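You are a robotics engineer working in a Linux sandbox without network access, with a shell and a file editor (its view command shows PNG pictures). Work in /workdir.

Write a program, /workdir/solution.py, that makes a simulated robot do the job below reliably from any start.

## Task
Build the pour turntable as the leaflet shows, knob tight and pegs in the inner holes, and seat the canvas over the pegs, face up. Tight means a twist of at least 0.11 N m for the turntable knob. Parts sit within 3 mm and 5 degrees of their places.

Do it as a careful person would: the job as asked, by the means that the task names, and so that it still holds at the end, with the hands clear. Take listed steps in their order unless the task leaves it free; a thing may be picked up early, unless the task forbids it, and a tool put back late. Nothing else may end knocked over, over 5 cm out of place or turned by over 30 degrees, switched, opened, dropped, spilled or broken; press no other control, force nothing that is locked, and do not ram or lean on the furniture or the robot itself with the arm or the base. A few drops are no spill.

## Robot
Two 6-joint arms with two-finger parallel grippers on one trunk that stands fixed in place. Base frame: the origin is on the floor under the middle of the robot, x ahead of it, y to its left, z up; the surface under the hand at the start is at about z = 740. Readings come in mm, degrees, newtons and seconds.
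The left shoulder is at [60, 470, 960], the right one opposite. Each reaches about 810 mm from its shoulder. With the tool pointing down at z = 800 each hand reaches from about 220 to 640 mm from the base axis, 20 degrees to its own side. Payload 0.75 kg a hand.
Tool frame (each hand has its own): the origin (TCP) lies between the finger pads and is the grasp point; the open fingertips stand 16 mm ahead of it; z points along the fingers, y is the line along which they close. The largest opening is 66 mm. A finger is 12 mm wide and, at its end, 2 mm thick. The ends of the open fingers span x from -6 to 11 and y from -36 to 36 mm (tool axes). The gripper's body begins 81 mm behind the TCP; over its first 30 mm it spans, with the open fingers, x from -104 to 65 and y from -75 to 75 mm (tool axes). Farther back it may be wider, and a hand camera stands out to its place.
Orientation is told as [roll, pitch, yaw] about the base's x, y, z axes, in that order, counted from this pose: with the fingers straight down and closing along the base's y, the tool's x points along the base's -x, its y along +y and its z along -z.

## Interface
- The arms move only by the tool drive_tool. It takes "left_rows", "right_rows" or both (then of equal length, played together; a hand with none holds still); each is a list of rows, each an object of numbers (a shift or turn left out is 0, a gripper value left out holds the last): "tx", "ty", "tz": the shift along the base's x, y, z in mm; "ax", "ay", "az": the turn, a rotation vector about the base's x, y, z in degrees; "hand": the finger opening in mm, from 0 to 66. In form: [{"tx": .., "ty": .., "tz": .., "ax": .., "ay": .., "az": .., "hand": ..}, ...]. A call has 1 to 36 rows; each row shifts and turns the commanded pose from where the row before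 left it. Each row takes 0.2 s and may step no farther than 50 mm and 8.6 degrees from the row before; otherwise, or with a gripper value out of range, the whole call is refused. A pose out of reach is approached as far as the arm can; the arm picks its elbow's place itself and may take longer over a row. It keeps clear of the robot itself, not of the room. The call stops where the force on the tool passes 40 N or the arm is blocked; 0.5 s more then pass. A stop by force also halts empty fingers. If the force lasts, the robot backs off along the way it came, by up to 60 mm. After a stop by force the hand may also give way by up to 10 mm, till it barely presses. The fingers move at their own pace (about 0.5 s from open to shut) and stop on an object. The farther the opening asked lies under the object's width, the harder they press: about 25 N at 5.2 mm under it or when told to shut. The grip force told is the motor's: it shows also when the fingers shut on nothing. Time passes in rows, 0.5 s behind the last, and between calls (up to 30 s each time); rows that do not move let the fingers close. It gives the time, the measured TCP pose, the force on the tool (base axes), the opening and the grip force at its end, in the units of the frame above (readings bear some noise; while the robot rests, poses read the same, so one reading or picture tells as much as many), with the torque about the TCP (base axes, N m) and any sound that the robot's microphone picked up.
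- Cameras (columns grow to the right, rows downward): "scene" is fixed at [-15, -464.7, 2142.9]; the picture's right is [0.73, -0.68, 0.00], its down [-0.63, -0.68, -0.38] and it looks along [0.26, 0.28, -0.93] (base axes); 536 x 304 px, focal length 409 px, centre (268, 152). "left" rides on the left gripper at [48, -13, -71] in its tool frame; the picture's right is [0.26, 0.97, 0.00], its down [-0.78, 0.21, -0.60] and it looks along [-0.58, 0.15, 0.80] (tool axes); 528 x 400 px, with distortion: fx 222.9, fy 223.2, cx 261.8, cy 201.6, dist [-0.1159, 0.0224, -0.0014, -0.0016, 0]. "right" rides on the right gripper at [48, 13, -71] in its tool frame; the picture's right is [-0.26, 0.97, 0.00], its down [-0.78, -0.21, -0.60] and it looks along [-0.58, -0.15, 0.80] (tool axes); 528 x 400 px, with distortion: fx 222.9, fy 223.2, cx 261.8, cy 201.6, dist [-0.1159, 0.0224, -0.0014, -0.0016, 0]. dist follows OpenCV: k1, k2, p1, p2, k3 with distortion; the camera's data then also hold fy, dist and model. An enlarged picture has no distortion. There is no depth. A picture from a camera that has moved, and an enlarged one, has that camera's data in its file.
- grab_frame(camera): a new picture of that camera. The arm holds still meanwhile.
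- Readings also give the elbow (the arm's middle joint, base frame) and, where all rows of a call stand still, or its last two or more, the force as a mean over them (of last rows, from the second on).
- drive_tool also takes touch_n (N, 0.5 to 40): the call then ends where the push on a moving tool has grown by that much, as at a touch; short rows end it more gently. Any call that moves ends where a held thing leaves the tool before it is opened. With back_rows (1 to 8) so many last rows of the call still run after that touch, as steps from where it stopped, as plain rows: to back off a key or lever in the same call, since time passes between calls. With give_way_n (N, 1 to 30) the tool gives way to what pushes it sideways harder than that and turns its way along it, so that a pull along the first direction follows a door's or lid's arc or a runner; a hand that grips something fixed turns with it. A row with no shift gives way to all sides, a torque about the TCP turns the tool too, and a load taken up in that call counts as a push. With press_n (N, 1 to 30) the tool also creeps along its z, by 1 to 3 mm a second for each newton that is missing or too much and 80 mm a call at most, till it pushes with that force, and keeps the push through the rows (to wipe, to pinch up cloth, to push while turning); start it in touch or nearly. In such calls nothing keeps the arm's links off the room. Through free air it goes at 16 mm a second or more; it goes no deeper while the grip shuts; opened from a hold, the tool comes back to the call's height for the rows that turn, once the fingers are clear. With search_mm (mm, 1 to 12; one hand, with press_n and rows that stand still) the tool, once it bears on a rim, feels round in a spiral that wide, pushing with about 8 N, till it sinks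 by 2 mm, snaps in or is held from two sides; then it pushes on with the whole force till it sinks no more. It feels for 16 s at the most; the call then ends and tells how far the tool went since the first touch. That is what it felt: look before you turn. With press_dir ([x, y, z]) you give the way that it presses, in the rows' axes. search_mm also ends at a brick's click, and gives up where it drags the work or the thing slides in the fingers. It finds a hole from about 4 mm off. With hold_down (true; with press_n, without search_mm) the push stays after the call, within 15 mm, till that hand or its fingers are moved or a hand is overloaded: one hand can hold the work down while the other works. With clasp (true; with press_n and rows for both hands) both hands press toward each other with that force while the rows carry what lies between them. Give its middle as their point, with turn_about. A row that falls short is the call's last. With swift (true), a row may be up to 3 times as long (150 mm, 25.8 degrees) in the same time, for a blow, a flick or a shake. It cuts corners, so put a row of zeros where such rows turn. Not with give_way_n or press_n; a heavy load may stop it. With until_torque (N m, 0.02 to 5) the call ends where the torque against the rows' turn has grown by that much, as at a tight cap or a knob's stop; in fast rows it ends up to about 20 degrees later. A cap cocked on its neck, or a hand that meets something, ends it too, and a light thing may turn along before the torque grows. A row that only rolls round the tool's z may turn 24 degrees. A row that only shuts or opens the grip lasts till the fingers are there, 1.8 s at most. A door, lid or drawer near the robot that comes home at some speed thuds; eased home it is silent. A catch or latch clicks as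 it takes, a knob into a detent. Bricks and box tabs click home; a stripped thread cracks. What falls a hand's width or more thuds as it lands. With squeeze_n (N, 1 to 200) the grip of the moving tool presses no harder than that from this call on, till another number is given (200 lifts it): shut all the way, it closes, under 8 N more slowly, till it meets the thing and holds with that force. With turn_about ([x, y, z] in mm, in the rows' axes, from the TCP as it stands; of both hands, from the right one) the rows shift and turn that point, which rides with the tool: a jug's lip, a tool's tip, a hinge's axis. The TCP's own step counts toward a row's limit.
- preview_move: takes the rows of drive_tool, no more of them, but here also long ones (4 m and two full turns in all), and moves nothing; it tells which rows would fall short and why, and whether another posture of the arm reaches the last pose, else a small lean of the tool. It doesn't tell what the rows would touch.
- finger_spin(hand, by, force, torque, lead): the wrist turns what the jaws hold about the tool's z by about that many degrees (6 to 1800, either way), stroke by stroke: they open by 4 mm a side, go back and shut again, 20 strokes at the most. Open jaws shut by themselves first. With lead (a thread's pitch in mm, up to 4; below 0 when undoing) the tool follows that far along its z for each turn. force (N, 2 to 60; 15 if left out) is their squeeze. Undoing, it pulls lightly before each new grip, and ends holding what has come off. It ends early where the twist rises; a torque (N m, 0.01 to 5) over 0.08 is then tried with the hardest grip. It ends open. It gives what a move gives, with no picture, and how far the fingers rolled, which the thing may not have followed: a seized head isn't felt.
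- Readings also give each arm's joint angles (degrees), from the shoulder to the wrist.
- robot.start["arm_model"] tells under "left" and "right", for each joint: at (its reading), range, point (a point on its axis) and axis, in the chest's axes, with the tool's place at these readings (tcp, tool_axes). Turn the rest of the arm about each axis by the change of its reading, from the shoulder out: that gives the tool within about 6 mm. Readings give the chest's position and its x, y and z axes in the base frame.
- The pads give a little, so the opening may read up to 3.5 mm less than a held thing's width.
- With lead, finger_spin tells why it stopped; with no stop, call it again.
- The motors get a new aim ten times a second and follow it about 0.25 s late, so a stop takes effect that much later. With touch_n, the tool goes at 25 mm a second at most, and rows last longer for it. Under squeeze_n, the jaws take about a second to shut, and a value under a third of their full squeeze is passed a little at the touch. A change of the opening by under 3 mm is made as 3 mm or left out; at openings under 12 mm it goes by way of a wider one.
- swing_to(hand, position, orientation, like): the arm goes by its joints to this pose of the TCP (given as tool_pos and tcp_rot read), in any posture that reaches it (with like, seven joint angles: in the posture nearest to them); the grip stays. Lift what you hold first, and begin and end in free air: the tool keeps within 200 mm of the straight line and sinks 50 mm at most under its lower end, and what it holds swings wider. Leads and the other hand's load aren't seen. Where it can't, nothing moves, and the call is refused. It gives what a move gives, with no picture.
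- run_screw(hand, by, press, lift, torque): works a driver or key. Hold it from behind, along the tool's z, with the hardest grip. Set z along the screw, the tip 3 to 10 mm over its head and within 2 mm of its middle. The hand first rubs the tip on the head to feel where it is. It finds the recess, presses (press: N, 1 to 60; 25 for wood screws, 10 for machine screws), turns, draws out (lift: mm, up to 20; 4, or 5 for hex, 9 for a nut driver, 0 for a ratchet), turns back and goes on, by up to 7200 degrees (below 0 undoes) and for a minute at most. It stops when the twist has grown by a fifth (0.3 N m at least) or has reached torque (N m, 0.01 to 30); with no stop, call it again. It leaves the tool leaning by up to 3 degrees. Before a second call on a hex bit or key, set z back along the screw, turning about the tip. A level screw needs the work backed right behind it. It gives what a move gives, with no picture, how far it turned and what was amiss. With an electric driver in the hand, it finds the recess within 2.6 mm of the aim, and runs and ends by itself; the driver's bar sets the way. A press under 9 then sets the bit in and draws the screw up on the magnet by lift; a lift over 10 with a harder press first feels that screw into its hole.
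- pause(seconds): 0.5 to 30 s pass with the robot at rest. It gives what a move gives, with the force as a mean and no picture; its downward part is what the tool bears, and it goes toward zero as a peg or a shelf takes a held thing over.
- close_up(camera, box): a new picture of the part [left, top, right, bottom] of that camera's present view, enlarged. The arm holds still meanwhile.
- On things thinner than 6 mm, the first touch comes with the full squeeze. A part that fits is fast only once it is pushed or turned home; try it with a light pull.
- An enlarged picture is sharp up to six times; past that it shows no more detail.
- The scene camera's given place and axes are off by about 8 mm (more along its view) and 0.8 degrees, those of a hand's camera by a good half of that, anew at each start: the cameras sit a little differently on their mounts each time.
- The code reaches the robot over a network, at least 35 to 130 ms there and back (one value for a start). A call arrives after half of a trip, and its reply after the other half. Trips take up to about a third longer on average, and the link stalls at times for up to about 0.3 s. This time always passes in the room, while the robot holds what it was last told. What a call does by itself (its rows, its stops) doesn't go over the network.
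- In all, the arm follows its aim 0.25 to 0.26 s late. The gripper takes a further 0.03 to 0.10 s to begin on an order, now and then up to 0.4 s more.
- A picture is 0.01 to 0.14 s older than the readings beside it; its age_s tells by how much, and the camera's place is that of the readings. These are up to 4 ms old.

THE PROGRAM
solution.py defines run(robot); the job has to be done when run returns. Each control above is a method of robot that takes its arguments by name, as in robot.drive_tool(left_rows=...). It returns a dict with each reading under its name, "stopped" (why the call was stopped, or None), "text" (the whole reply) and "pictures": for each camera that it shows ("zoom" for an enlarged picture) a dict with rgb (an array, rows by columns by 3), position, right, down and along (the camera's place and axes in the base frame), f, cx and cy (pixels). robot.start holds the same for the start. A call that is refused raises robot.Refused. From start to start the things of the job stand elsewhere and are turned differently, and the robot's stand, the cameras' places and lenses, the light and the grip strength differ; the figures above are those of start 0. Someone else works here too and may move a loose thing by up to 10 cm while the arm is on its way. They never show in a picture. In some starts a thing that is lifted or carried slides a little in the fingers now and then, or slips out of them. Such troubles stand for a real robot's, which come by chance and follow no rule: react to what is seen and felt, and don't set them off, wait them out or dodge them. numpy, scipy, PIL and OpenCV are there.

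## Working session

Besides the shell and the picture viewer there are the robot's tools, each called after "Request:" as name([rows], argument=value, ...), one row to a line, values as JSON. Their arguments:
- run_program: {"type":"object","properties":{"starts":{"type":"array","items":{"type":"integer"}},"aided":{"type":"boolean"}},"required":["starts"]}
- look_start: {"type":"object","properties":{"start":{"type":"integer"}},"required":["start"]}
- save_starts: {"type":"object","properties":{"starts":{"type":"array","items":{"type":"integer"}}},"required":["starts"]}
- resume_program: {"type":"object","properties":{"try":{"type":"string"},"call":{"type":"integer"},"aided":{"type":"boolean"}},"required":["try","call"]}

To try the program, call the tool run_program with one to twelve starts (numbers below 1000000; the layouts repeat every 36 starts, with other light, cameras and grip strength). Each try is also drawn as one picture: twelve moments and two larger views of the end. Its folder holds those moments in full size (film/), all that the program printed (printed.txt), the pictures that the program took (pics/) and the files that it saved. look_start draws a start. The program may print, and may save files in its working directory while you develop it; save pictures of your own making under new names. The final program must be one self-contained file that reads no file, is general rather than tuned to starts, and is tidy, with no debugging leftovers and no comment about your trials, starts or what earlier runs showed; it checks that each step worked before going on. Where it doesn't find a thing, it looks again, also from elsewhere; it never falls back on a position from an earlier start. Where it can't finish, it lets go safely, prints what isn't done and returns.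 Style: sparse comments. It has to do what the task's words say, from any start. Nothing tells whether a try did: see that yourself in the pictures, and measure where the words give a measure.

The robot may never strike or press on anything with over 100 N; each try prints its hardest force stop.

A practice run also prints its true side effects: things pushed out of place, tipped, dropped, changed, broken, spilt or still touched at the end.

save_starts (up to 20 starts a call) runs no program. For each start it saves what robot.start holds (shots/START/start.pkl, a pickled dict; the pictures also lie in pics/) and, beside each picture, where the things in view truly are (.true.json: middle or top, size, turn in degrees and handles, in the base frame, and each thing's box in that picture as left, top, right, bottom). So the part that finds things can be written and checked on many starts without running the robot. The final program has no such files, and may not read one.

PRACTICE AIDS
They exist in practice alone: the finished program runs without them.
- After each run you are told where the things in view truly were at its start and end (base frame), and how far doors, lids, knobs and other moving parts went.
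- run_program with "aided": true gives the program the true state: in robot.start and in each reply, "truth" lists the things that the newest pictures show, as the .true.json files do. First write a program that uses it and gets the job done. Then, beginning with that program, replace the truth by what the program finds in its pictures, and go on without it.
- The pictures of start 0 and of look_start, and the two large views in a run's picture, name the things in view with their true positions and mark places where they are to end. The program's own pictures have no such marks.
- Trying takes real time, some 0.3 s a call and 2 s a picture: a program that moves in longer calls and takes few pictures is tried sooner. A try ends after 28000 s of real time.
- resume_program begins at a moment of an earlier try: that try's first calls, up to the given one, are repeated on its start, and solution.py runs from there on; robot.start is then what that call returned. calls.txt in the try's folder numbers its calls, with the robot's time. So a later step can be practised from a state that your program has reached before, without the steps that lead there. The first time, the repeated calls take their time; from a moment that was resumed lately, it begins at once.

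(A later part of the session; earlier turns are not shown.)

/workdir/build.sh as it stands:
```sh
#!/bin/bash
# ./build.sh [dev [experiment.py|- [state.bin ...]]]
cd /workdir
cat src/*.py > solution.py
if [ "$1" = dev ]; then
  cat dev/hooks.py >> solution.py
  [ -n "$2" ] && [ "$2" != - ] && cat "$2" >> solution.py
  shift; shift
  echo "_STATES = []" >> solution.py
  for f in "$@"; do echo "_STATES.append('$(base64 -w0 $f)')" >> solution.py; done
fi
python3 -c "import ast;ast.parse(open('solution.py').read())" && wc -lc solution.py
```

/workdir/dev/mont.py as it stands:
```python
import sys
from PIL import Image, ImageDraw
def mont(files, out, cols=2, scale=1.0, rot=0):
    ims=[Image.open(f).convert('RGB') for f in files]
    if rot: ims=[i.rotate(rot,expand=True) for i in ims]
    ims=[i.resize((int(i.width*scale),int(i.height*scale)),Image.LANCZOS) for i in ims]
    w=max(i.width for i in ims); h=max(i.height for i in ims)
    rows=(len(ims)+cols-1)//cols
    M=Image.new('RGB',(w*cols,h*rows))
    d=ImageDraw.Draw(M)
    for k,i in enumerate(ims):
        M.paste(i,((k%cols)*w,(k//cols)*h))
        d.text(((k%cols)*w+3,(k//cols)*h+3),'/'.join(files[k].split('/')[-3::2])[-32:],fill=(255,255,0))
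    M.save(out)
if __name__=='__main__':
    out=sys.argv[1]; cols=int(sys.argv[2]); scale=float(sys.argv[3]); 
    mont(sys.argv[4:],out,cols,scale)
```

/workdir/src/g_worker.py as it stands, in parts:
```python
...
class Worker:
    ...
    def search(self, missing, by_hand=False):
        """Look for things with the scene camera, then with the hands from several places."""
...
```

View /workdir/runs/058_start25/film.png

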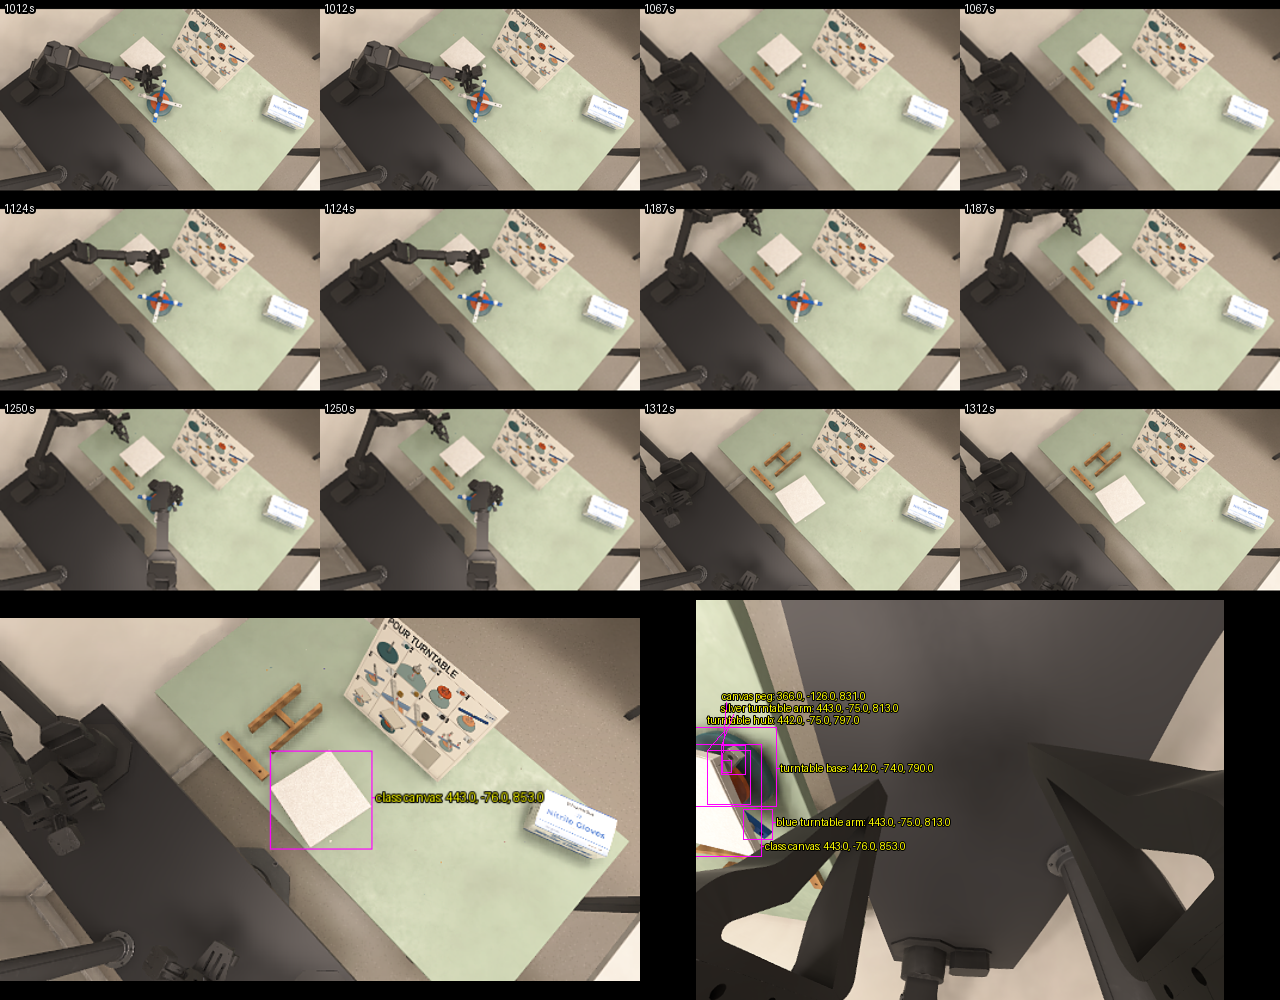

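```bash
cd /workdir && ls runs/058_start25/film | tail -5; python3 - <<'E'
import cv2, glob
im=cv2.imread('/workdir/runs/058_start25/film.png')
a=cv2.resize(im[735:865,250:400],None,fx=4,fy=4,interpolation=cv2.INTER_CUBIC)
f=sorted(glob.glob('/workdir/runs/058_start25/ov/*canvas.jpg'))[-1]
b=cv2.imread(f); b=cv2.resize(b,(int(b.shape[1]*a.shape[0]/b.shape[0]),a.shape[0]))
cv2.imwrite('/tmp/m.png',cv2.hconcat([a,b]))
E
grep -n "seated\|^ 87[5-9]\|^ 88[0-3]" runs/058_start25/log.txt | cut -c1-200
```

```text
07_1187s.png
08_1250s.png
09_1250s.png
10_1312s.png
11_1312s.png
70: 878   see l peg no fit FAILED
71: 879   see l peg share 0.95 n 21 d 110 off 0.9 err [-1.3 -0.3 -0.6] tilt 0.2/2 moved [ 1.3  2.4  0.  -0.7  0.5 -0.3]
72: 880   TEXT ["left hand out of reach, approached as far as the arm can: row 1 (row 1: the arm can't take that pose from this posture; short by 0.0 mm and 3.0 degrees)"]
73: 882   see l peg share 0.94 n 71 d 152 off 5.2 err [-1.5 -1.2 -0.8] tilt 1.9/2
74: 883   see l silver arm share 0.89 n 68 d 185 off 1.0 err [-2.2 -0.4 -0.4] yaw 0.2 tilt 0.8/0
75: 883 inspect canvas
109: 969  seated [2.6 0.5] [ 0.3  0.4 -0.1  0.3 -0.5 -1.8] [([443.0, -75.0, 851.0], -100.0, 0), ([442.0, -74.0, 790.0], 180.0, 0)]
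110: 969  seated [2.6 0.5] [ 0.3  0.4 -0.1  0.3 -0.5 -1.8] [([443.0, -75.0, 851.0], -100.0, 0), ([442.0, -74.0, 790.0], 180.0, 0)]
111: 969  seated [2.6 0.5] [ 0.3  0.4 -0.1  0.3 -0.5 -1.8] [([443.0, -75.0, 851.0], -100.0, 0), ([442.0, -74.0, 790.0], 180.0, 0)]
112: 969  seated [2.6 0.5] [ 0.3  0.4 -0.1  0.3 -0.5 -1.8] [([443.0, -75.0, 851.0], -100.0, 0), ([442.0, -74.0, 790.0], 180.0, 0)]
114: 973  seated [1.5 0.5] [ 0.2  0.1 -0.1  0.2 -0.5  1.1] [([443.0, -76.0, 853.0], -100.0, 0), ([442.0, -74.0, 790.0], 180.0, 0)]
```

View /tmp/m.png

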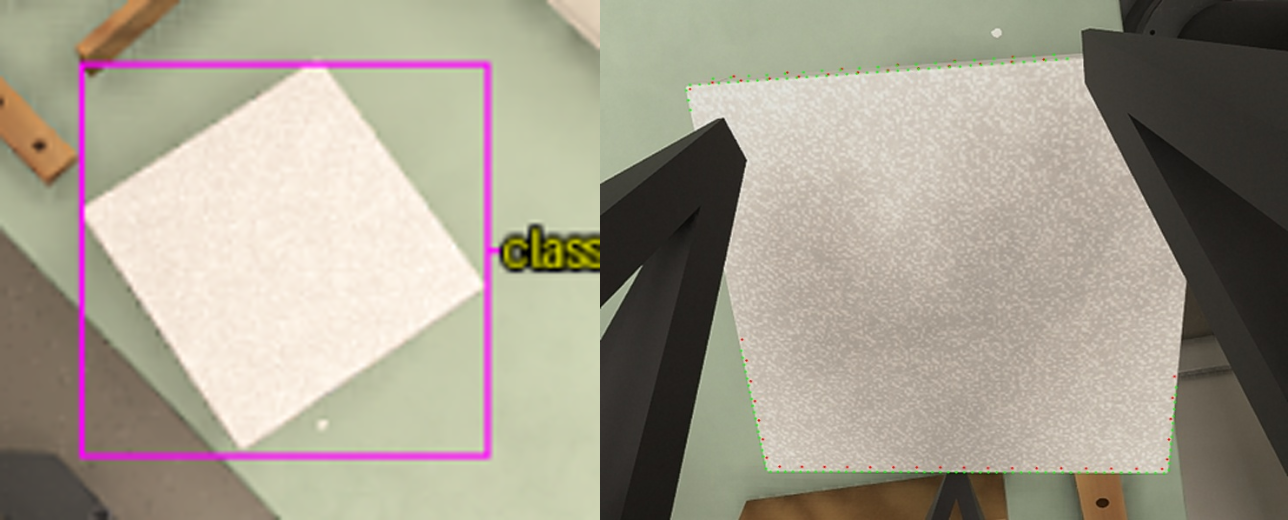

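```bash
cd /workdir && ./build.sh dev - && awk 'length>130{print FILENAME": "FNR}' src/*.py
```

```text
  2641 136666 solution.py
```

Request:
run_program(starts=[28,60,61,62,63,64,65,66,67,68,69,70], aided=true)

```text
start 28: the program ran to its end; ended at 872 s after 543 calls; force stops 0; side effects: sp arm high on the floor; picture: runs/059_start28/film.png
truly, at the start (base frame, mm): turntable base middle [473.0, 10.0, 790.0], turned -90.0 degrees; thrust bearing middle [530.0, -199.0, 746.0], turned 143.0 degrees; turntable hub middle [639.0, -126.0, 756.0], turned -177.0 degrees; blue turntable arm middle [446.0, -359.0, 746.0], turned 51.0 degrees; silver turntable arm middle [697.0, -516.0, 746.0], turned -28.0 degrees; brass collar middle [521.0, -111.0, 746.0], turned 113.0 degrees; canvas peg middle [404.0, 387.0, 762.0], turned 100.0 degrees; canvas peg middle [385.0, 235.0, 767.0], turned -90.0 degrees; canvas peg middle [431.0, 212.0, 762.0], turned -85.0 degrees; canvas peg middle [352.0, -70.0, 762.0], turned -36.0 degrees; class canvas middle [565.0, 210.0, 793.0], turned -90.0 degrees; turntable knob middle [684.0, -322.0, 747.0], turned -95.0 degrees
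truly, at the end (base frame, mm): turntable base middle [412.0, -71.0, 790.0], turned -101.0 degrees; thrust bearing middle [412.0, -71.0, 775.0], turned -34.0 degrees; turntable hub middle [412.0, -70.0, 797.0], turned -6.0 degrees; blue turntable arm middle [412.0, -70.0, 813.0], turned 172.0 degrees; brass collar middle [521.0, -111.0, 746.0], turned 113.0 degrees; canvas peg middle [404.0, 387.0, 762.0], turned 100.0 degrees; canvas peg middle [385.0, 235.0, 767.0], turned -90.0 degrees; canvas peg middle [431.0, 212.0, 762.0], turned -85.0 degrees; canvas peg middle [382.0, -261.0, 762.0], turned -67.0 degrees; class canvas middle [565.0, 210.0, 793.0], turned -90.0 degrees; turntable knob middle [560.0, -371.0, 747.0], turned -69.0 degrees
Trying again: the right hand cannot reach that far.
Trying again: the silver arm slipped out of the fingers.
Trying again: the silver arm cannot be reached.
Trying again: the fingers did not get hold of the silver arm.
Trying again: the fingers did not get hold of the silver arm.
Stopped: the fingers did not get hold of the silver arm. Not done: fitting the silver arm, fitting the collar, tightening the knob, setting the pegs, seating the canvas.

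start 60: the program ran to its end; ended at 1353 s after 955 calls; force stops 0; side effects: none; picture: runs/059_start60/film.png
truly, at the start (base frame, mm): turntable base middle [516.0, 42.0, 790.0], turned 176.0 degrees; thrust bearing middle [594.0, -480.0, 746.0], turned 127.0 degrees; turntable hub middle [637.0, -180.0, 756.0], turned -7.0 degrees; blue turntable arm middle [390.0, -427.0, 746.0], turned 102.0 degrees; silver turntable arm middle [485.0, -263.0, 746.0], turned -96.0 degrees; brass collar middle [617.0, -290.0, 746.0], turned -43.0 degrees; canvas peg middle [434.0, 437.0, 762.0], turned -113.0 degrees; canvas peg middle [443.0, 301.0, 751.0], turned -168.0 degrees; canvas peg middle [437.0, 256.0, 751.0], turned 91.0 degrees; canvas peg middle [398.0, -42.0, 762.0], turned 80.0 degrees; class canvas middle [565.0, 260.0, 793.0], turned -90.0 degrees; turntable knob middle [713.0, -313.0, 747.0], turned 127.0 degrees
truly, at the end (base frame, mm): turntable base middle [416.0, -55.0, 790.0], turned 151.0 degrees; turntable hub middle [416.0, -55.0, 797.0], turned -35.0 degrees; blue turntable arm middle [416.0, -55.0, 813.0], turned 144.0 degrees; silver turntable arm middle [416.0, -55.0, 813.0], turned -125.0 degrees; brass collar middle [416.0, -56.0, 825.0], turned -95.0 degrees; canvas peg middle [469.0, 20.0, 831.0], turned 122.0 degrees; canvas peg middle [491.0, -110.0, 830.0], turned -90.0 degrees; canvas peg middle [342.0, 0.0, 830.0], turned 42.0 degrees; canvas peg middle [363.0, -130.0, 830.0], turned 51.0 degrees; class canvas middle [568.0, 228.0, 793.0], turned -89.0 degrees; turntable knob middle [416.0, -55.0, 839.0], turned -36.0 degrees
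Trying again: the peg cannot be reached.
Trying again: there is no way to carry the canvas to the pegs.
Trying again: there is no way to carry the canvas to the pegs.
Trying again: there is no way to carry the canvas to the pegs.
Trying again: there is no way to carry the canvas to the pegs.
Trying again: there is no way to carry the canvas to the pegs.
Stopped: there is no way to carry the canvas to the pegs. Not done: seating the canvas.

start 61: the program ran to its end; ended at 1266 s after 942 calls; force stops 0; side effects: none; picture: runs/059_start61/film.png
truly, at the start (base frame, mm): turntable base middle [491.0, -18.0, 790.0], turned 178.0 degrees; thrust bearing middle [511.0, -434.0, 746.0], turned -120.0 degrees; turntable hub middle [671.0, -123.0, 756.0], turned -5.0 degrees; blue turntable arm middle [377.0, -372.0, 746.0], turned -99.0 degrees; silver turntable arm middle [438.0, -487.0, 746.0], turned 88.0 degrees; brass collar middle [555.0, -294.0, 746.0], turned -31.0 degrees; canvas peg middle [490.0, 349.0, 762.0], turned 119.0 degrees; canvas peg middle [429.0, 281.0, 751.0], turned -96.0 degrees; canvas peg middle [385.0, 185.0, 767.0], turned -90.0 degrees; canvas peg middle [627.0, 77.0, 762.0], turned -171.0 degrees; class canvas middle [565.0, 210.0, 793.0], turned -90.0 degrees; turntable knob middle [580.0, -573.0, 747.0], turned 128.0 degrees
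truly, at the end (base frame, mm): turntable base middle [454.0, -68.0, 790.0], turned 169.0 degrees; turntable hub middle [454.0, -68.0, 797.0], turned -149.0 degrees; blue turntable arm middle [455.0, -68.0, 813.0], turned 121.0 degrees; silver turntable arm middle [455.0, -68.0, 813.0], turned -146.0 degrees; brass collar middle [454.0, -68.0, 825.0], turned -103.0 degrees; canvas peg middle [407.0, 11.0, 830.0], turned 161.0 degrees; canvas peg middle [503.0, -146.0, 830.0], turned 99.0 degrees; canvas peg middle [378.0, -119.0, 830.0], turned -143.0 degrees; class canvas middle [455.0, -68.0, 852.0], turned -102.0 degrees
The turntable is built and the canvas is seated.

start 62: the program ran to its end; ended at 1277 s after 927 calls; force stops 0; side effects: none; picture: runs/059_start62/film.png
truly, at the start (base frame, mm): turntable base middle [552.0, 44.0, 790.0], turned -27.0 degrees; thrust bearing middle [557.0, -151.0, 746.0], turned 112.0 degrees; turntable hub middle [687.0, -203.0, 756.0], turned 13.0 degrees; blue turntable arm middle [319.0, -242.0, 746.0], turned -98.0 degrees; silver turntable arm middle [419.0, -354.0, 746.0], turned 94.0 degrees; brass collar middle [355.0, -54.0, 746.0], turned 53.0 degrees; canvas peg middle [368.0, 507.0, 762.0], turned -116.0 degrees; canvas peg middle [343.0, 447.0, 762.0], turned -145.0 degrees; canvas peg middle [399.0, 289.0, 751.0], turned -87.0 degrees; canvas peg middle [337.0, 89.0, 762.0], turned -165.0 degrees; class canvas middle [515.0, 310.0, 793.0], turned -90.0 degrees; turntable knob middle [630.0, -460.0, 747.0], turned 35.0 degrees; turntable leaflet middle [786.0, 130.0, 873.0], turned -86.0 degrees
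truly, at the end (base frame, mm): turntable base middle [453.0, -98.0, 790.0], turned -28.0 degrees; turntable hub middle [453.0, -97.0, 797.0], turned 125.0 degrees; blue turntable arm middle [453.0, -98.0, 813.0], turned -54.0 degrees; silver turntable arm middle [453.0, -98.0, 813.0], turned 36.0 degrees; canvas peg middle [399.0, -23.0, 830.0], turned -107.0 degrees; canvas peg middle [378.0, -151.0, 831.0], turned 8.0 degrees; canvas peg middle [528.0, -44.0, 831.0], turned -170.0 degrees; class canvas middle [452.0, -98.0, 853.0], turned -100.0 degrees
The turntable is built and the canvas is seated.

start 63: the program ran to its end; ended at 986 s after 773 calls; force stops 0; side effects: none; picture: runs/059_start63/film.png
truly, at the start (base frame, mm): turntable base middle [445.0, 5.0, 790.0], turned 42.0 degrees; thrust bearing middle [501.0, -395.0, 746.0], turned 31.0 degrees; turntable hub middle [548.0, -204.0, 756.0], turned 26.0 degrees; blue turntable arm middle [298.0, -439.0, 746.0], turned -83.0 degrees; silver turntable arm middle [390.0, -365.0, 746.0], turned -85.0 degrees; brass collar middle [541.0, -319.0, 746.0], turned -12.0 degrees; canvas peg middle [386.0, 449.0, 762.0], turned -13.0 degrees; canvas peg middle [316.0, 268.0, 762.0], turned -2.0 degrees; canvas peg middle [260.0, 103.0, 762.0], turned 154.0 degrees; canvas peg middle [257.0, -37.0, 762.0], turned 67.0 degrees; class canvas middle [465.0, 260.0, 793.0], turned -90.0 degrees; turntable knob middle [550.0, -476.0, 747.0], turned 168.0 degrees
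truly, at the end (base frame, mm): turntable base middle [401.0, -57.0, 790.0], turned 65.0 degrees; turntable hub middle [400.0, -57.0, 797.0], turned 44.0 degrees; blue turntable arm middle [400.0, -57.0, 813.0], turned -136.0 degrees; silver turntable arm middle [401.0, -57.0, 813.0], turned -46.0 degrees; brass collar middle [401.0, -57.0, 825.0], turned 24.0 degrees; canvas peg middle [337.0, 9.0, 830.0], turned -60.0 degrees; canvas peg middle [466.0, 8.0, 830.0], turned -55.0 degrees; canvas peg middle [335.0, -121.0, 831.0], turned 98.0 degrees; canvas peg middle [465.0, -123.0, 830.0], turned 19.0 degrees; class canvas middle [401.0, -56.0, 852.0], turned -91.0 degrees
The turntable is built and the canvas is seated.

start 64: the program ran to its end; ended at 1160 s after 935 calls; force stops 0; side effects: none; picture: runs/059_start64/film.png
truly, at the start (base frame, mm): turntable base middle [473.0, 10.0, 790.0], turned -90.0 degrees; thrust bearing middle [530.0, -199.0, 746.0], turned 143.0 degrees; turntable hub middle [639.0, -126.0, 756.0], turned -177.0 degrees; blue turntable arm middle [446.0, -359.0, 746.0], turned 51.0 degrees; silver turntable arm middle [697.0, -516.0, 746.0], turned -28.0 degrees; brass collar middle [521.0, -111.0, 746.0], turned 113.0 degrees; canvas peg middle [404.0, 387.0, 762.0], turned 100.0 degrees; canvas peg middle [385.0, 235.0, 767.0], turned -90.0 degrees; canvas peg middle [431.0, 212.0, 762.0], turned -85.0 degrees; canvas peg middle [352.0, -70.0, 762.0], turned -36.0 degrees; class canvas middle [565.0, 210.0, 793.0], turned -90.0 degrees; turntable knob middle [684.0, -322.0, 747.0], turned -95.0 degrees
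truly, at the end (base frame, mm): turntable base middle [414.0, -72.0, 790.0], turned -79.0 degrees; thrust bearing middle [414.0, -72.0, 775.0], turned 173.0 degrees; turntable hub middle [414.0, -72.0, 797.0], turned -66.0 degrees; blue turntable arm middle [413.0, -72.0, 813.0], turned 114.0 degrees; silver turntable arm middle [413.0, -72.0, 813.0], turned 26.0 degrees; brass collar middle [414.0, -72.0, 825.0], turned 133.0 degrees; canvas peg middle [376.0, 12.0, 830.0], turned 97.0 degrees; canvas peg middle [331.0, -112.0, 830.0], turned -87.0 degrees; canvas peg middle [497.0, -31.0, 830.0], turned -114.0 degrees; class canvas middle [414.0, -72.0, 852.0], turned -110.0 degrees
The turntable is built and the canvas is seated.

start 65: the program ran to its end; ended at 1060 s after 805 calls; force stops 0; side effects: none; picture: runs/059_start65/film.png
truly, at the start (base frame, mm): turntable base middle [430.0, 16.0, 790.0], turned 21.0 degrees; thrust bearing middle [490.0, -144.0, 746.0], turned 36.0 degrees; turntable hub middle [483.0, -250.0, 756.0], turned -7.0 degrees; blue turntable arm middle [282.0, -378.0, 746.0], turned -113.0 degrees; silver turntable arm middle [405.0, -487.0, 746.0], turned -76.0 degrees; brass collar middle [579.0, -151.0, 746.0], turned 22.0 degrees; canvas peg middle [234.0, 390.0, 762.0], turned -16.0 degrees; canvas peg middle [235.0, 285.0, 767.0], turned -90.0 degrees; canvas peg middle [251.0, 20.0, 762.0], turned 0.0 degrees; canvas peg middle [256.0, -70.0, 762.0], turned -166.0 degrees; class canvas middle [415.0, 260.0, 793.0], turned -90.0 degrees; turntable knob middle [569.0, -374.0, 747.0], turned 156.0 degrees; turntable leaflet middle [732.0, -3.0, 873.0], turned -97.0 degrees
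truly, at the end (base frame, mm): turntable base middle [383.0, -28.0, 790.0], turned 11.0 degrees; thrust bearing middle [383.0, -27.0, 775.0], turned 34.0 degrees; turntable hub middle [384.0, -28.0, 797.0], turned 15.0 degrees; blue turntable arm middle [384.0, -28.0, 813.0], turned -73.0 degrees; silver turntable arm middle [384.0, -28.0, 813.0], turned 15.0 degrees; canvas peg middle [295.0, -52.0, 830.0], turned 137.0 degrees; canvas peg middle [357.0, 60.0, 830.0], turned -161.0 degrees; canvas peg middle [411.0, -116.0, 830.0], turned 126.0 degrees; canvas peg middle [473.0, -3.0, 830.0], turned 89.0 degrees; class canvas middle [384.0, -29.0, 852.0], turned -119.0 degrees
The turntable is built and the canvas is seated.

start 66: the program ran to its end; ended at 1168 s after 903 calls; force stops 0; side effects: none; picture: runs/059_start66/film.png
truly, at the start (base frame, mm): turntable base middle [426.0, 141.0, 790.0], turned 94.0 degrees; thrust bearing middle [523.0, -308.0, 746.0], turned 177.0 degrees; turntable hub middle [558.0, -176.0, 756.0], turned 62.0 degrees; blue turntable arm middle [262.0, -258.0, 746.0], turned -90.0 degrees; silver turntable arm middle [361.0, -314.0, 746.0], turned 85.0 degrees; brass collar middle [494.0, -72.0, 746.0], turned 100.0 degrees; canvas peg middle [298.0, 474.0, 762.0], turned 152.0 degrees; canvas peg middle [320.0, 391.0, 762.0], turned 65.0 degrees; canvas peg middle [285.0, 335.0, 767.0], turned -90.0 degrees; canvas peg middle [272.0, 145.0, 762.0], turned 4.0 degrees; class canvas middle [465.0, 360.0, 793.0], turned -90.0 degrees; turntable knob middle [396.0, -37.0, 747.0], turned 43.0 degrees
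truly, at the end (base frame, mm): turntable base middle [365.0, -25.0, 790.0], turned 75.0 degrees; turntable hub middle [365.0, -25.0, 797.0], turned 102.0 degrees; blue turntable arm middle [365.0, -25.0, 813.0], turned -168.0 degrees; silver turntable arm middle [365.0, -25.0, 813.0], turned 103.0 degrees; brass collar middle [365.0, -25.0, 825.0], turned 37.0 degrees; canvas peg middle [344.0, 65.0, 830.0], turned 31.0 degrees; canvas peg middle [275.0, -45.0, 830.0], turned 74.0 degrees; canvas peg middle [456.0, -5.0, 830.0], turned -177.0 degrees; canvas peg middle [386.0, -115.0, 830.0], turned 63.0 degrees; class canvas middle [366.0, -25.0, 852.0], turned -122.0 degrees; turntable knob middle [365.0, -25.0, 839.0], turned -137.0 degrees
The turntable is built and the canvas is seated.

start 67: the program ran to its end; ended at 1182 s after 865 calls; force stops 0; side effects: none; picture: runs/059_start67/film.png
truly, at the start (base frame, mm): turntable base middle [514.0, -213.0, 790.0], turned -2.0 degrees; thrust bearing middle [599.0, -417.0, 746.0], turned 109.0 degrees; turntable hub middle [349.0, -80.0, 756.0], turned 167.0 degrees; blue turntable arm middle [620.0, -580.0, 746.0], turned 160.0 degrees; silver turntable arm middle [384.0, -401.0, 746.0], turned -91.0 degrees; brass collar middle [651.0, -152.0, 746.0], turned -88.0 degrees; canvas peg middle [501.0, 373.0, 762.0], turned 130.0 degrees; canvas peg middle [335.0, 235.0, 767.0], turned -90.0 degrees; canvas peg middle [376.0, 188.0, 762.0], turned 112.0 degrees; canvas peg middle [433.0, 53.0, 762.0], turned 91.0 degrees; class canvas middle [515.0, 210.0, 793.0], turned -90.0 degrees; turntable knob middle [331.0, -353.0, 747.0], turned -153.0 degrees
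truly, at the end (base frame, mm): turntable base middle [431.0, -93.0, 790.0], turned 8.0 degrees; turntable hub middle [431.0, -93.0, 797.0], turned 42.0 degrees; silver turntable arm middle [432.0, -93.0, 813.0], turned 40.0 degrees; canvas peg middle [494.0, -161.0, 830.0], turned -33.0 degrees; canvas peg middle [370.0, -25.0, 831.0], turned -21.0 degrees; canvas peg middle [361.0, -153.0, 830.0], turned 128.0 degrees; class canvas middle [431.0, -94.0, 852.0], turned -94.0 degrees
The turntable is built and the canvas is seated.

start 68: the program ran to its end; ended at 1254 s after 970 calls; force stops 0; side effects: none; picture: runs/059_start68/film.png
truly, at the start (base frame, mm): turntable base middle [507.0, -12.0, 790.0], turned 162.0 degrees; thrust bearing middle [415.0, -278.0, 746.0], turned 118.0 degrees; turntable hub middle [530.0, -243.0, 756.0], turned 5.0 degrees; blue turntable arm middle [296.0, -170.0, 746.0], turned -71.0 degrees; silver turntable arm middle [459.0, -539.0, 746.0], turned -140.0 degrees; brass collar middle [502.0, -385.0, 746.0], turned 32.0 degrees; canvas peg middle [334.0, 410.0, 762.0], turned 172.0 degrees; canvas peg middle [250.0, 345.0, 762.0], turned -145.0 degrees; canvas peg middle [231.0, 164.0, 751.0], turned -90.0 degrees; canvas peg middle [347.0, 55.0, 762.0], turned -14.0 degrees; class canvas middle [465.0, 210.0, 793.0], turned -90.0 degrees; turntable knob middle [392.0, -199.0, 747.0], turned -71.0 degrees
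truly, at the end (base frame, mm): turntable base middle [424.0, -79.0, 790.0], turned 166.0 degrees; thrust bearing middle [424.0, -79.0, 775.0], turned 174.0 degrees; turntable hub middle [424.0, -79.0, 797.0], turned 123.0 degrees; blue turntable arm middle [423.0, -79.0, 813.0], turned -57.0 degrees; silver turntable arm middle [423.0, -79.0, 813.0], turned 34.0 degrees; canvas peg middle [347.0, -131.0, 830.0], turned 152.0 degrees; canvas peg middle [474.0, -157.0, 830.0], turned 14.0 degrees; canvas peg middle [374.0, -1.0, 830.0], turned -171.0 degrees; canvas peg middle [500.0, -26.0, 830.0], turned 20.0 degrees; class canvas middle [423.0, -80.0, 852.0], turned -102.0 degrees; turntable knob middle [424.0, -79.0, 839.0], turned -136.0 degrees
The turntable is built and the canvas is seated.

start 69: the program ran to its end; ended at 1352 s after 996 calls; force stops 0; side effects: none; picture: runs/059_start69/film.png
truly, at the start (base frame, mm): turntable base middle [546.0, 72.0, 790.0], turned 107.0 degrees; thrust bearing middle [481.0, -127.0, 746.0], turned -153.0 degrees; turntable hub middle [615.0, -193.0, 756.0], turned -14.0 degrees; blue turntable arm middle [385.0, -239.0, 746.0], turned -93.0 degrees; silver turntable arm middle [596.0, -447.0, 746.0], turned -26.0 degrees; brass collar middle [486.0, -183.0, 746.0], turned -76.0 degrees; canvas peg middle [390.0, 510.0, 751.0], turned 3.0 degrees; canvas peg middle [385.0, 385.0, 767.0], turned -90.0 degrees; canvas peg middle [433.0, 366.0, 762.0], turned 179.0 degrees; canvas peg middle [363.0, 177.0, 762.0], turned 128.0 degrees; class canvas middle [565.0, 360.0, 793.0], turned -90.0 degrees; turntable knob middle [651.0, -332.0, 747.0], turned 160.0 degrees
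truly, at the end (base frame, mm): turntable base middle [409.0, -48.0, 790.0], turned 110.0 degrees; turntable hub middle [409.0, -48.0, 797.0], turned -63.0 degrees; blue turntable arm middle [410.0, -48.0, 813.0], turned -154.0 degrees; canvas peg middle [365.0, 33.0, 830.0], turned -139.0 degrees; canvas peg middle [492.0, -7.0, 830.0], turned 118.0 degrees; canvas peg middle [327.0, -89.0, 831.0], turned 50.0 degrees; canvas peg middle [454.0, -130.0, 830.0], turned -130.0 degrees; class canvas middle [411.0, -48.0, 852.0], turned -108.0 degrees
Trying again: the peg is no longer where it was.
The turntable is built and the canvas is seated.

start 70: the program ran to its end; ended at 1075 s after 855 calls; force stops 0; side effects: none; picture: runs/059_start70/film.png
truly, at the start (base frame, mm): turntable base middle [448.0, -19.0, 790.0], turned -97.0 degrees; thrust bearing middle [704.0, -354.0, 746.0], turned 140.0 degrees; turntable hub middle [558.0, -274.0, 756.0], turned -167.0 degrees; blue turntable arm middle [424.0, -266.0, 746.0], turned -79.0 degrees; silver turntable arm middle [429.0, -511.0, 746.0], turned 179.0 degrees; brass collar middle [298.0, -219.0, 746.0], turned 36.0 degrees; canvas peg middle [406.0, 441.0, 762.0], turned 179.0 degrees; canvas peg middle [382.0, 355.0, 762.0], turned -83.0 degrees; canvas peg middle [363.0, 238.0, 762.0], turned -42.0 degrees; canvas peg middle [375.0, 121.0, 762.0], turned -36.0 degrees; class canvas middle [515.0, 260.0, 793.0], turned -90.0 degrees; turntable knob middle [613.0, -412.0, 747.0], turned -31.0 degrees
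truly, at the end (base frame, mm): turntable base middle [365.0, -17.0, 790.0], turned -123.0 degrees; turntable hub middle [365.0, -17.0, 797.0], turned -120.0 degrees; blue turntable arm middle [364.0, -17.0, 813.0], turned -120.0 degrees; silver turntable arm middle [364.0, -17.0, 813.0], turned 151.0 degrees; canvas peg middle [284.0, 28.0, 830.0], turned 148.0 degrees; canvas peg middle [410.0, 63.0, 830.0], turned -177.0 degrees; canvas peg middle [318.0, -98.0, 830.0], turned -144.0 degrees; canvas peg middle [445.0, -63.0, 830.0], turned -65.0 degrees; class canvas middle [365.0, -17.0, 852.0], turned -75.0 degrees
The turntable is built and the canvas is seated.
```

```bash
cd /workdir && grep -h look_over runs/059_*/log.txt | cut -c6-60 | tr '\n' ';'; echo; grep -v "plan peg none\|creep" runs/059_start60/log.txt | grep -A26 -m1 "move_aside peg" | cut -c1-170 | head -5; echo ...; grep -v "plan peg none\|creep" runs/059_start60/log.txt | grep -B9 -A22 -m1 "uncover_plan peg" | cut -c1-170
```

```text
 look_over True [0.04, 0.07]; look_over True [0.05, 0.07]; look_over False [3.83, 0.2]; look_over True [0.04, 0.13]; look_over True [0.08, 0.14]; look_over True [0.02, 0.05]; look_over True [0.01, 0.06]; look_over True [0.07, 0.05]; look_over True [0.06, 0.16]; look_over True [0.01, 0.04]; look_over True [0.03, 0.03]; look_over True [0.06, 0.02]; look_over True [0.04, 0.01];
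  42  move_aside peg
  42   inspect peg
  44    see r peg share 0.95 n 109 d 172 off 2.7 err [-3.1 -1.4  1.3] tilt 0.2/0
  44    learn peg [395.4 -42.8 740.1] err [-2.6 -0.8  0.1] tilt 0.1/0
  44   plan peg right cost 0.6 lean 0 open 41 q [51. 52. 62.  2. 66. -8.] -> [ 384. -240.  740.] q [ 34.  29. 108.   2.  43.   6.]
...
 611  set_peg 
 611   inspect peg
 614    see l peg share 0.91 n 119 d 168 off 0.7 err [-2.6 -0.6  1.4] tilt 90.1/90
 614    learn peg [433.4 321.5 751.4] err [-5.  -1.   0.4] tilt 90.1/90
 615    see l peg share 0.94 n 117 d 169 off 0.2 err [-2.5  0.7  1.2] tilt 90.0/90
 615    learn peg [412.9 256.1 751.5] err [-2.1  0.4  0.5] tilt 90.0/90
 615   make_room peg
 615   make_room -> False
 615   move_aside peg
 615    uncover_plan peg
 615     inspect canvas
 617      see l canvas share 0.91 n 173 d 262 off 0.4 err [-0.8 -1.2  0.2] yaw -0.6 tilt 0.1/0
 617      learn canvas [564.2 258.8 785. ] err [-0.7 -1.2  0.5] yaw -0.6 tilt 0.0/0
 617    uncover_plan -> left cost 1.3 lean 8 at [564.3 387.7 804.9] q [ -4.   41.   77.1 -14.2  61.4 -89.4] goal [564.2 222.7 785. ]
 617    push canvas 1.3 [564.2 222.7 785. ]
 619     see l canvas share 0.91 n 73 d 171 off 2.3 err [-1.6 -3.1 -0.5] yaw -0.6 tilt 0.2/0
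 619     learn canvas [563.3 257.1 784.8] err [-1.7 -2.9  0.3] yaw -0.6 tilt 0.1/0
 643    inspect canvas
 646     see l canvas share 0.98 n 152 d 267 off 6.4 err [-1.8 -1.3  0.5] yaw -0.7 tilt 0.1/0
 646     learn canvas [566.4 226.7 784.8] err [-1.6 -1.3  0.3] yaw -0.7 tilt 0.0/0
 646   make_room peg
 646   make_room -> False
 646   move_aside peg
 646    uncover_plan peg
 646    uncover_plan -> none
 646    TROUBLE the peg cannot be reached
 646  set_peg 
 646   plan peg left cost 4.0 lean 18 open 41 q [-33.  29. 115.  21.  24. -57.] -> [461. 461. 752.] q [  7.  29. 114. -36.  33.  92.]
 646   move_aside peg
 646    plan peg left cost 4.0 lean 18 open 41 q [-33.  29. 115.  21.  24. -57.] -> [461. 461. 752.] q [  7.  29. 114. -36.  33.  92.]
 648    swing left
 649    see l peg share 0.92 n 109 d 131 off 0.5 err [-2.3  0.4  0.5] tilt 90.1/90
```

```bash
cd /workdir && grep -v "plan .* none" runs/059_start28/log.txt | sed -n '/TROUBLE the right hand cannot/,+0p' | cut -c1-200; grep -B7 -m1 "TROUBLE the right hand cannot" runs/059_start28/log.txt | cut -c1-190; echo; sed -n "/attempt ('silver arm',)/,\$p" runs/059_start28/log.txt | grep -v "plan .* none" | head -34 | cut -c1-190
```

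```text
 387 attempt ('silver arm',) t=477 real=427
 387  inspect silver arm
 390   see r silver arm share 0.79 n 269 d 200 off 2.4 err [2.4 0.  0.5] yaw -0.2 tilt 0.4/0
 390   learn silver arm [ 699.6 -516.   740.2] err [2.6 0.  0.2] yaw -0.2 tilt 0.1/0
 390  plan silver arm right cost 3.2 lean 26 open 38 q [  2.  53.  67. -22.  39.  45.] -> [415. -71. 807.] q [ 62.  43.  73. -30.  68. 103.]
 392  see r silver arm share 0.88 n 229 d 160 off 0.6 err [ 2.5 -0.2 -0.4] yaw -0.0 tilt 0.5/0
 392  learn silver arm [ 699.3 -516.1  739.9] err [ 2.3 -0.1 -0.1] yaw -0.1 tilt 0.2/0
 403  creep -> -0.2 n 9 entry: lat 0.8 1.0 1.1 ang 0.4 F0 4.7 after: maxlat 1.1 maxFxy 7.6 maxF 0.0 end F 3.5 5.6 5.4
 404  take width 19.6
 407  see r silver arm share 0.78 n 74 d 122 off 0.7 FAILED
 408  see r silver arm share 0.85 n 29 d 121 off 2.4 err [ -4.4   3.7 -17.6] yaw -3.0 tilt 48.8/0 moved [ -0.6  48.8  -1.4 -11.2  -0.1 -15. ]
 410  see r blue arm share 0.32 n 273 d 127 off 8.0 FAILED
 412  see r blue arm share 0.28 n 271 d 150 off 9.2 FAILED
 415  see r blue arm share 0.15 n 102 d 287 off 4.3 FAILED
 417  see r blue arm share 0.48 n 96 d 300 off 1.3 FAILED
 419  see r blue arm share 0.42 n 85 d 303 off 10.6 FAILED
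 424  read_map base[415, -70] coll[523, -110] knob[561, -371] canv[567, 210] rack[388, 212] leaf[779, -164] peg[386, -262] peg[436, 215] peg[410, 393] peg[392, 240]
 426  see r blue arm share 0.85 n 96 d 303 off 1.1 err [2.  0.5 0.4] yaw 0.2 tilt 0.5/0
 428  see r blue arm share 0.95 n 45 d 291 off 1.0 err [2.1 0.6 0.3] yaw 0.1 tilt 0.3/0
 429  STOPPED stopped in row 8 (right hand): the held thing left the tool; the commanded pose is now the measured one
 429  TEXT ['heard: thud, thud', 'stopped in row 8 (right hand): the held thing left the tool; the commanded pose is now the measured one']
 432  swing right
 433  see r blue arm share 0.80 n 257 d 230 off 1.0 err [ 2.2 -0.1 -0.1] yaw 0.3 tilt 1.3/0
 433  inspect silver arm
 435   see r silver arm share 0.11 n 158 d 208 off 2.9 FAILED
 436   see r silver arm share 0.49 n 61 d 118 off 8.9 FAILED
 438   see r silver arm share 0.16 n 145 d 208 off 8.8 FAILED
 439   see r silver arm share 0.33 n 104 d 166 off 34.4 FAILED
 444   read_map base[415, -70] silv? coll[523, -110] knob[561, -371] canv[567, 210] rack[388, 212] leaf[779, -164] peg[386, -262] peg[436, 215] peg[410, 393] peg[392, 240]
 446   read_map base[415, -70] silv? coll[523, -110] knob[561, -371] canv[567, 210] rack[388, 212] leaf[779, -164] peg[386, -262] peg[436, 215] peg[410, 393] peg[392, 240]
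 449   swing left
 450   read_map base[415, -70] silv[622, 108] coll[523, -110] knob[561, -371] canv[567, 210] rack[388, 212] leaf[779, -164] peg[386, -262] peg[436, 215] peg[410, 393] peg[392, 240]
 452   see l silver arm share 0.03 n 31 d 263 off 16.8 FAILED
 453   see l silver arm share 0.77 n 100 d 212 off 15.3 err [461.5 454.6 779.2] yaw -36.8 tilt 13.8/0
```

```bash
cd /workdir && python3 dev/mont.py /tmp/m.png 3 0.55 runs/059_start28/ov/0407_silverarm.jpg runs/059_start28/ov/0408_silverarm.jpg runs/059_start28/ov/0428_bluearm.jpg; grep -n "TROUBLE\|attempt" runs/059_start28/log.txt | head -8 | cut -c1-120; awk '/attempt lay_ready/,/attempt \(.bearing/' runs/059_start28/log.txt | cut -c1-170 | head -20
```

```text
1:   0 attempt prepare t=0 real=0
35:  42 attempt place_base t=83 real=120
99: 161 attempt lay_ready t=247 real=233
113: 196 attempt ('bearing',) t=285 real=262
129: 267 attempt ('hub',) t=358 real=319
144: 335 attempt ('blue arm',) t=426 real=378
156: 387 attempt ('silver arm',) t=477 real=427
205: 455   TROUBLE the silver arm cannot be reached
 161 attempt lay_ready t=247 real=233
 161  plan knob none
 161  move_aside knob
 161   inspect knob
 163    see r knob share 0.92 n 137 d 163 off 4.8 err [ 2.  -0.   2.1] tilt 0.8/0
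 163    learn knob [ 687.2 -321.6  740.1] err [3.2 0.4 0.1] tilt 0.2/0
 163   plan knob right cost 1.2 lean 26 open 52 q [14. 57. 59. -0. 39. -1.] -> [ 560. -372.  740.] q [  5.  38.  99.  35.  28. -67.]
 165   see r knob share 0.90 n 137 d 137 off 2.4 err [1.3 0.1 1.6] tilt 0.6/0
 165   learn knob [ 686.2 -321.7  740.1] err [2.1 0.3 0.1] tilt 0.2/0
 177   creep -> -0.3 n 10 entry: lat 0.6 1.3 1.4 ang 0.7 F0 5.8 after: maxlat 1.4 maxFxy 6.7 maxF 0.0 end F 6.8 5.8 5.0
 178   take width 33.0
 181   see r knob share 0.92 n 78 d 97 off 0.9 err [2.2 0.4 1.3] tilt 0.5/0 moved [-0.3 -0.3  0.1  0.2  0.2  0.8]
 183   see r knob share 0.91 n 78 d 97 off 0.1 err [ 1.5 -0.2 -0.2] tilt 0.3/0 moved [-0.1  0.2  0.  -0.1 -0.   0. ]
 194   creep -> 3.2 n 11 entry: lat 0.8 0.7 1.2 ang 0.4 F0 2.6 after: maxlat 1.2 maxFxy 2.6 maxF 0.0 end F 2.4 2.5 5.6
 196 attempt ('bearing',) t=285 real=262
```

View /tmp/m.png

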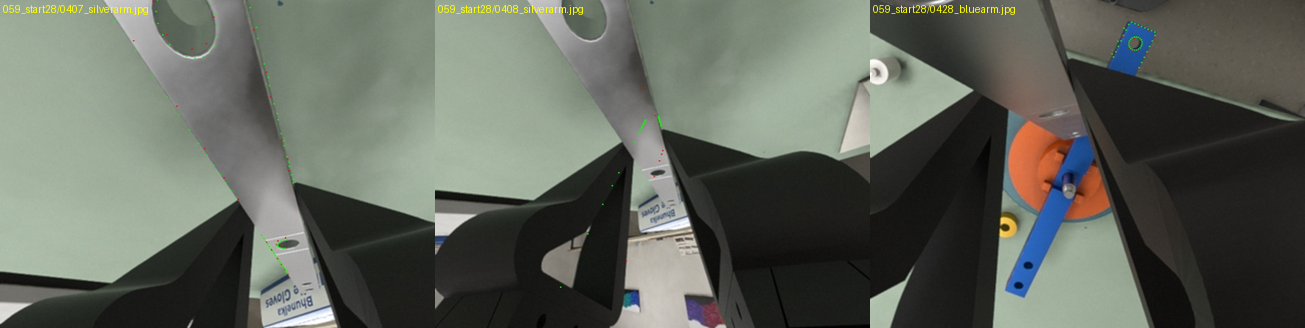

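```bash
cd /workdir && python3 - <<'E'
import glob,re
for f in sorted(glob.glob('runs/0[3-5]*/log.txt')):
    if f<'runs/036': continue
    L=open(f).read().split('\n')
    for a,b in zip(L,L[1:]):
        if 'FAILED' in a and ' moved ' in b and 'canvas' not in b:
            m=re.search(r'see \w (.*?) (share (\S+) n (\d+)|no fit|no pic)',a); n=re.search(r'share (\S+) n (\d+).*tilt (\S+) moved \[(.*)\]',b)
            mv=[round(float(x)) for x in n[4].split()]
            print(f[5:-8].replace('start',''), a.split()[0], m[1][:6], m[3],m[4],'->',n[1],n[2],n[3],mv)
E
grep -n "def see(" -A9 src/g_worker.py
```

```text
037_41 85 knob 0.75 88 -> 0.83 87 0.8/0 [0, 0, 0, -2, -1, 4]
037_41 487 knob 0.78 95 -> 0.82 95 1.7/0 [0, -2, 0, 1, 0, 3]
037_48 503 peg 0.76 72 -> 0.86 71 0.3/0 [1, -1, 0, 0, 0, -4]
037_48 529 peg 0.78 69 -> 0.88 69 6.1/7 [-6, 3, 0, -2, -3, 0]
037_48 714 peg 0.72 35 -> 0.91 37 7.6/7 [-6, 6, 0, -3, -3, 0]
037_59 306 blue a 0.77 61 -> 0.84 62 3.6/1 [-1, -3, 0, 1, 1, -6]
037_76 217 hub 0.77 187 -> 0.77 187 3.7/4 [-3, 2, 0, -1, -1, 0]
037_76 283 blue a 0.72 75 -> 0.80 73 1.5/8 [1, -2, 0, 1, -1, 0]
037_76 334 blue a 0.72 73 -> 0.78 71 1.5/0 [0, 1, 1, 0, -1, 1]
037_76 407 silver 0.74 72 -> 0.81 70 1.3/0 [1, 1, 0, 0, 0, 2]
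040_8 356 silver 0.76 80 -> 0.80 79 2.5/0 [-2, -2, 0, 2, 0, 0]
040_8 361 silver 0.76 77 -> 0.79 77 2.1/3 [-1, 1, 0, 0, 0, 0]
042_8 333 blue a 0.62 89 -> 0.82 84 14.1/14 [2, 14, 0, -1, 0, 8]
045_38 134 bearin 0.46 105 -> 0.90 104 1.3/1 [-1, 0, 0, 0, 0, -8]
045_38 481 knob 0.75 96 -> 0.76 98 0.3/1 [0, 0, 0, 2, 0, 2]
045_50 372 silver 0.43 65 -> 0.82 67 4.3/0 [3, 4, 1, -2, -1, -5]
045_56 260 blue a 0.73 88 -> 0.92 89 7.0/7 [0, 6, 0, -1, 0, -6]
045_56 312 silver 0.75 91 -> 0.87 94 6.0/7 [0, -6, 0, 1, 0, -4]
045_72 294 silver 0.74 75 -> 0.80 77 0.4/0 [0, 0, 0, 0, 1, 1]
045_72 503 peg 0.58 60 -> 0.90 59 0.9/1 [0, -1, 0, 2, 0, 0]
046_50 526 silver 0.77 95 -> 0.74 95 1.0/2 [0, 0, 0, 0, 0, 0]
048_111 397 blue a 0.78 60 -> 0.81 63 0.8/180 [1, 0, 0, -1, 0, 1]
048_111 402 blue a 0.76 60 -> 0.84 63 2.1/179 [0, -2, 0, 3, 1, -2]
048_73 442 silver 0.77 69 -> 0.84 67 0.7/0 [0, 0, 0, 1, 0, 1]
048_82 369 blue a 0.75 73 -> 0.80 72 3.4/180 [-2, -3, 1, -1, 0, 1]
048_82 423 silver 0.73 73 -> 0.77 72 1.7/1 [-1, -2, 1, 0, 0, 1]
048_82 470 silver 0.73 75 -> 0.78 73 1.2/2 [-1, 1, 0, -1, 0, 1]
048_82 519 silver 0.54 74 -> 0.82 73 21.6/22 [-1, -22, 0, 1, -1, 12]
048_82 587 silver 0.77 79 -> 0.72 72 1.2/1 [0, 1, -1, 4, 1, -1]
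048_82 592 silver 0.70 75 -> 0.73 68 0.7/3 [0, 0, 0, 3, 0, 0]
048_82 663 silver 0.42 69 -> 0.80 53 19.9/17 [1, 20, 0, -4, 0, 12]
048_90 176 hub 0.74 183 -> 0.77 183 0.1/0 [0, 0, 3, 1, 0, 0]
048_90 215 hub 0.78 174 -> 0.79 173 12.0/12 [0, 0, 0, 0, 0, 0]
050_113 102 knob 0.77 87 -> 0.89 91 0.9/1 [0, 0, 0, -3, 0, 3]
050_113 765 peg 0.76 33 -> 0.89 35 6.3/6 [1, 8, 0, -2, 1, 0]
050_118 293 silver 0.66 63 -> 0.82 66 1.7/0 [0, -1, 0, 1, 0, -5]
050_118 298 silver 0.71 65 -> 0.79 69 6.4/7 [-1, 6, 0, -2, 0, -3]
050_118 402 knob 0.70 101 -> 0.78 100 5.0/5 [0, -5, 0, 1, 0, -5]
050_129 752 peg 0.66 36 -> 0.89 44 18.0/14 [-18, 11, 0, -4, -7, 2]
050_42 716 peg 0.75 48 -> 0.91 48 1.5/1 [-2, -1, 1, -1, -1, 2]
050_42 1085 peg 0.68 51 -> 0.91 49 14.5/14 [-10, -5, 0, 2, -4, 2]
053_145 452 knob 0.74 94 -> 0.78 94 3.3/4 [2, -2, 0, 0, 0, -2]
053_153 313 silver 0.55 81 -> 0.85 82 5.9/7 [1, -6, 0, 1, 0, -4]
053_158 391 silver 0.66 87 -> 0.81 88 5.2/5 [0, -4, 0, 1, 0, -4]
053_160 196 hub 0.75 188 -> 0.85 189 0.1/0 [0, 0, -2, 1, 0, -6]
053_161 324 silver 0.57 52 -> 0.85 48 12.7/16 [0, -13, 0, 5, 0, 7]
053_164 221 blue a 0.77 69 -> 0.83 69 2.6/7 [2, -1, 0, 2, 0, 0]
053_164 306 silver 0.71 69 -> 0.86 67 0.7/0 [1, 0, 1, 2, 0, 1]
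053_166 232 blue a 0.62 156 -> 0.81 158 4.6/6 [0, -4, 0, 0, 0, -3]
053_167 822 peg 0.77 51 -> 0.90 64 6.2/6 [8, 0, 0, 0, 4, 1]
056_25 212 hub 0.56 174 -> 0.85 176 1.3/1 [0, 1, 2, 0, 0, -6]
056_25 754 peg None None -> 0.96 20 1.6/2 [-1, 1, 0, -1, -1, 1]
057_25 901 peg None None -> 0.70 32 22.3/0 [12, 21, 0, -10, 5, -2]
057_25 904 peg 0.51 59 -> 0.92 49 9.6/10 [-7, -12, 0, 4, -2, 6]
057_25 949 peg None None -> 0.81 20 7.1/2 [4, 8, 0, -4, 2, 0]
058_25 878 peg None None -> 0.95 21 0.2/2 [1, 2, 0, -1, 0, 0]
059_28 287 hub 0.78 180 -> 0.80 179 0.3/0 [0, 0, 1, 1, 1, 0]
059_28 407 silver 0.78 74 -> 0.85 29 48.8/0 [-1, 49, -1, -11, 0, -15]
059_66 836 peg 0.70 39 -> 0.88 40 5.0/5 [5, -4, 0, 1, 1, 0]
126:    def see(self, arm, thing, sigma, guesses=None, focus=None, enough=0.64):
127-        """Take a picture and fit the thing in it, near its supposed pose or one of the guesses."""
128-        guesses = guesses or [(thing.pose, sigma)]
129-        T, held = guesses[0][0], thing.holder is arm
130-
131-        def cov_at(T, sigma):
132-            cov = turned_cov(T[:3, :3], sigma)
133-            if held:
134-                return turned_cov(thing.local[:3, :3], sigma)
135-            if thing.mark and thing.mark.views:
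```

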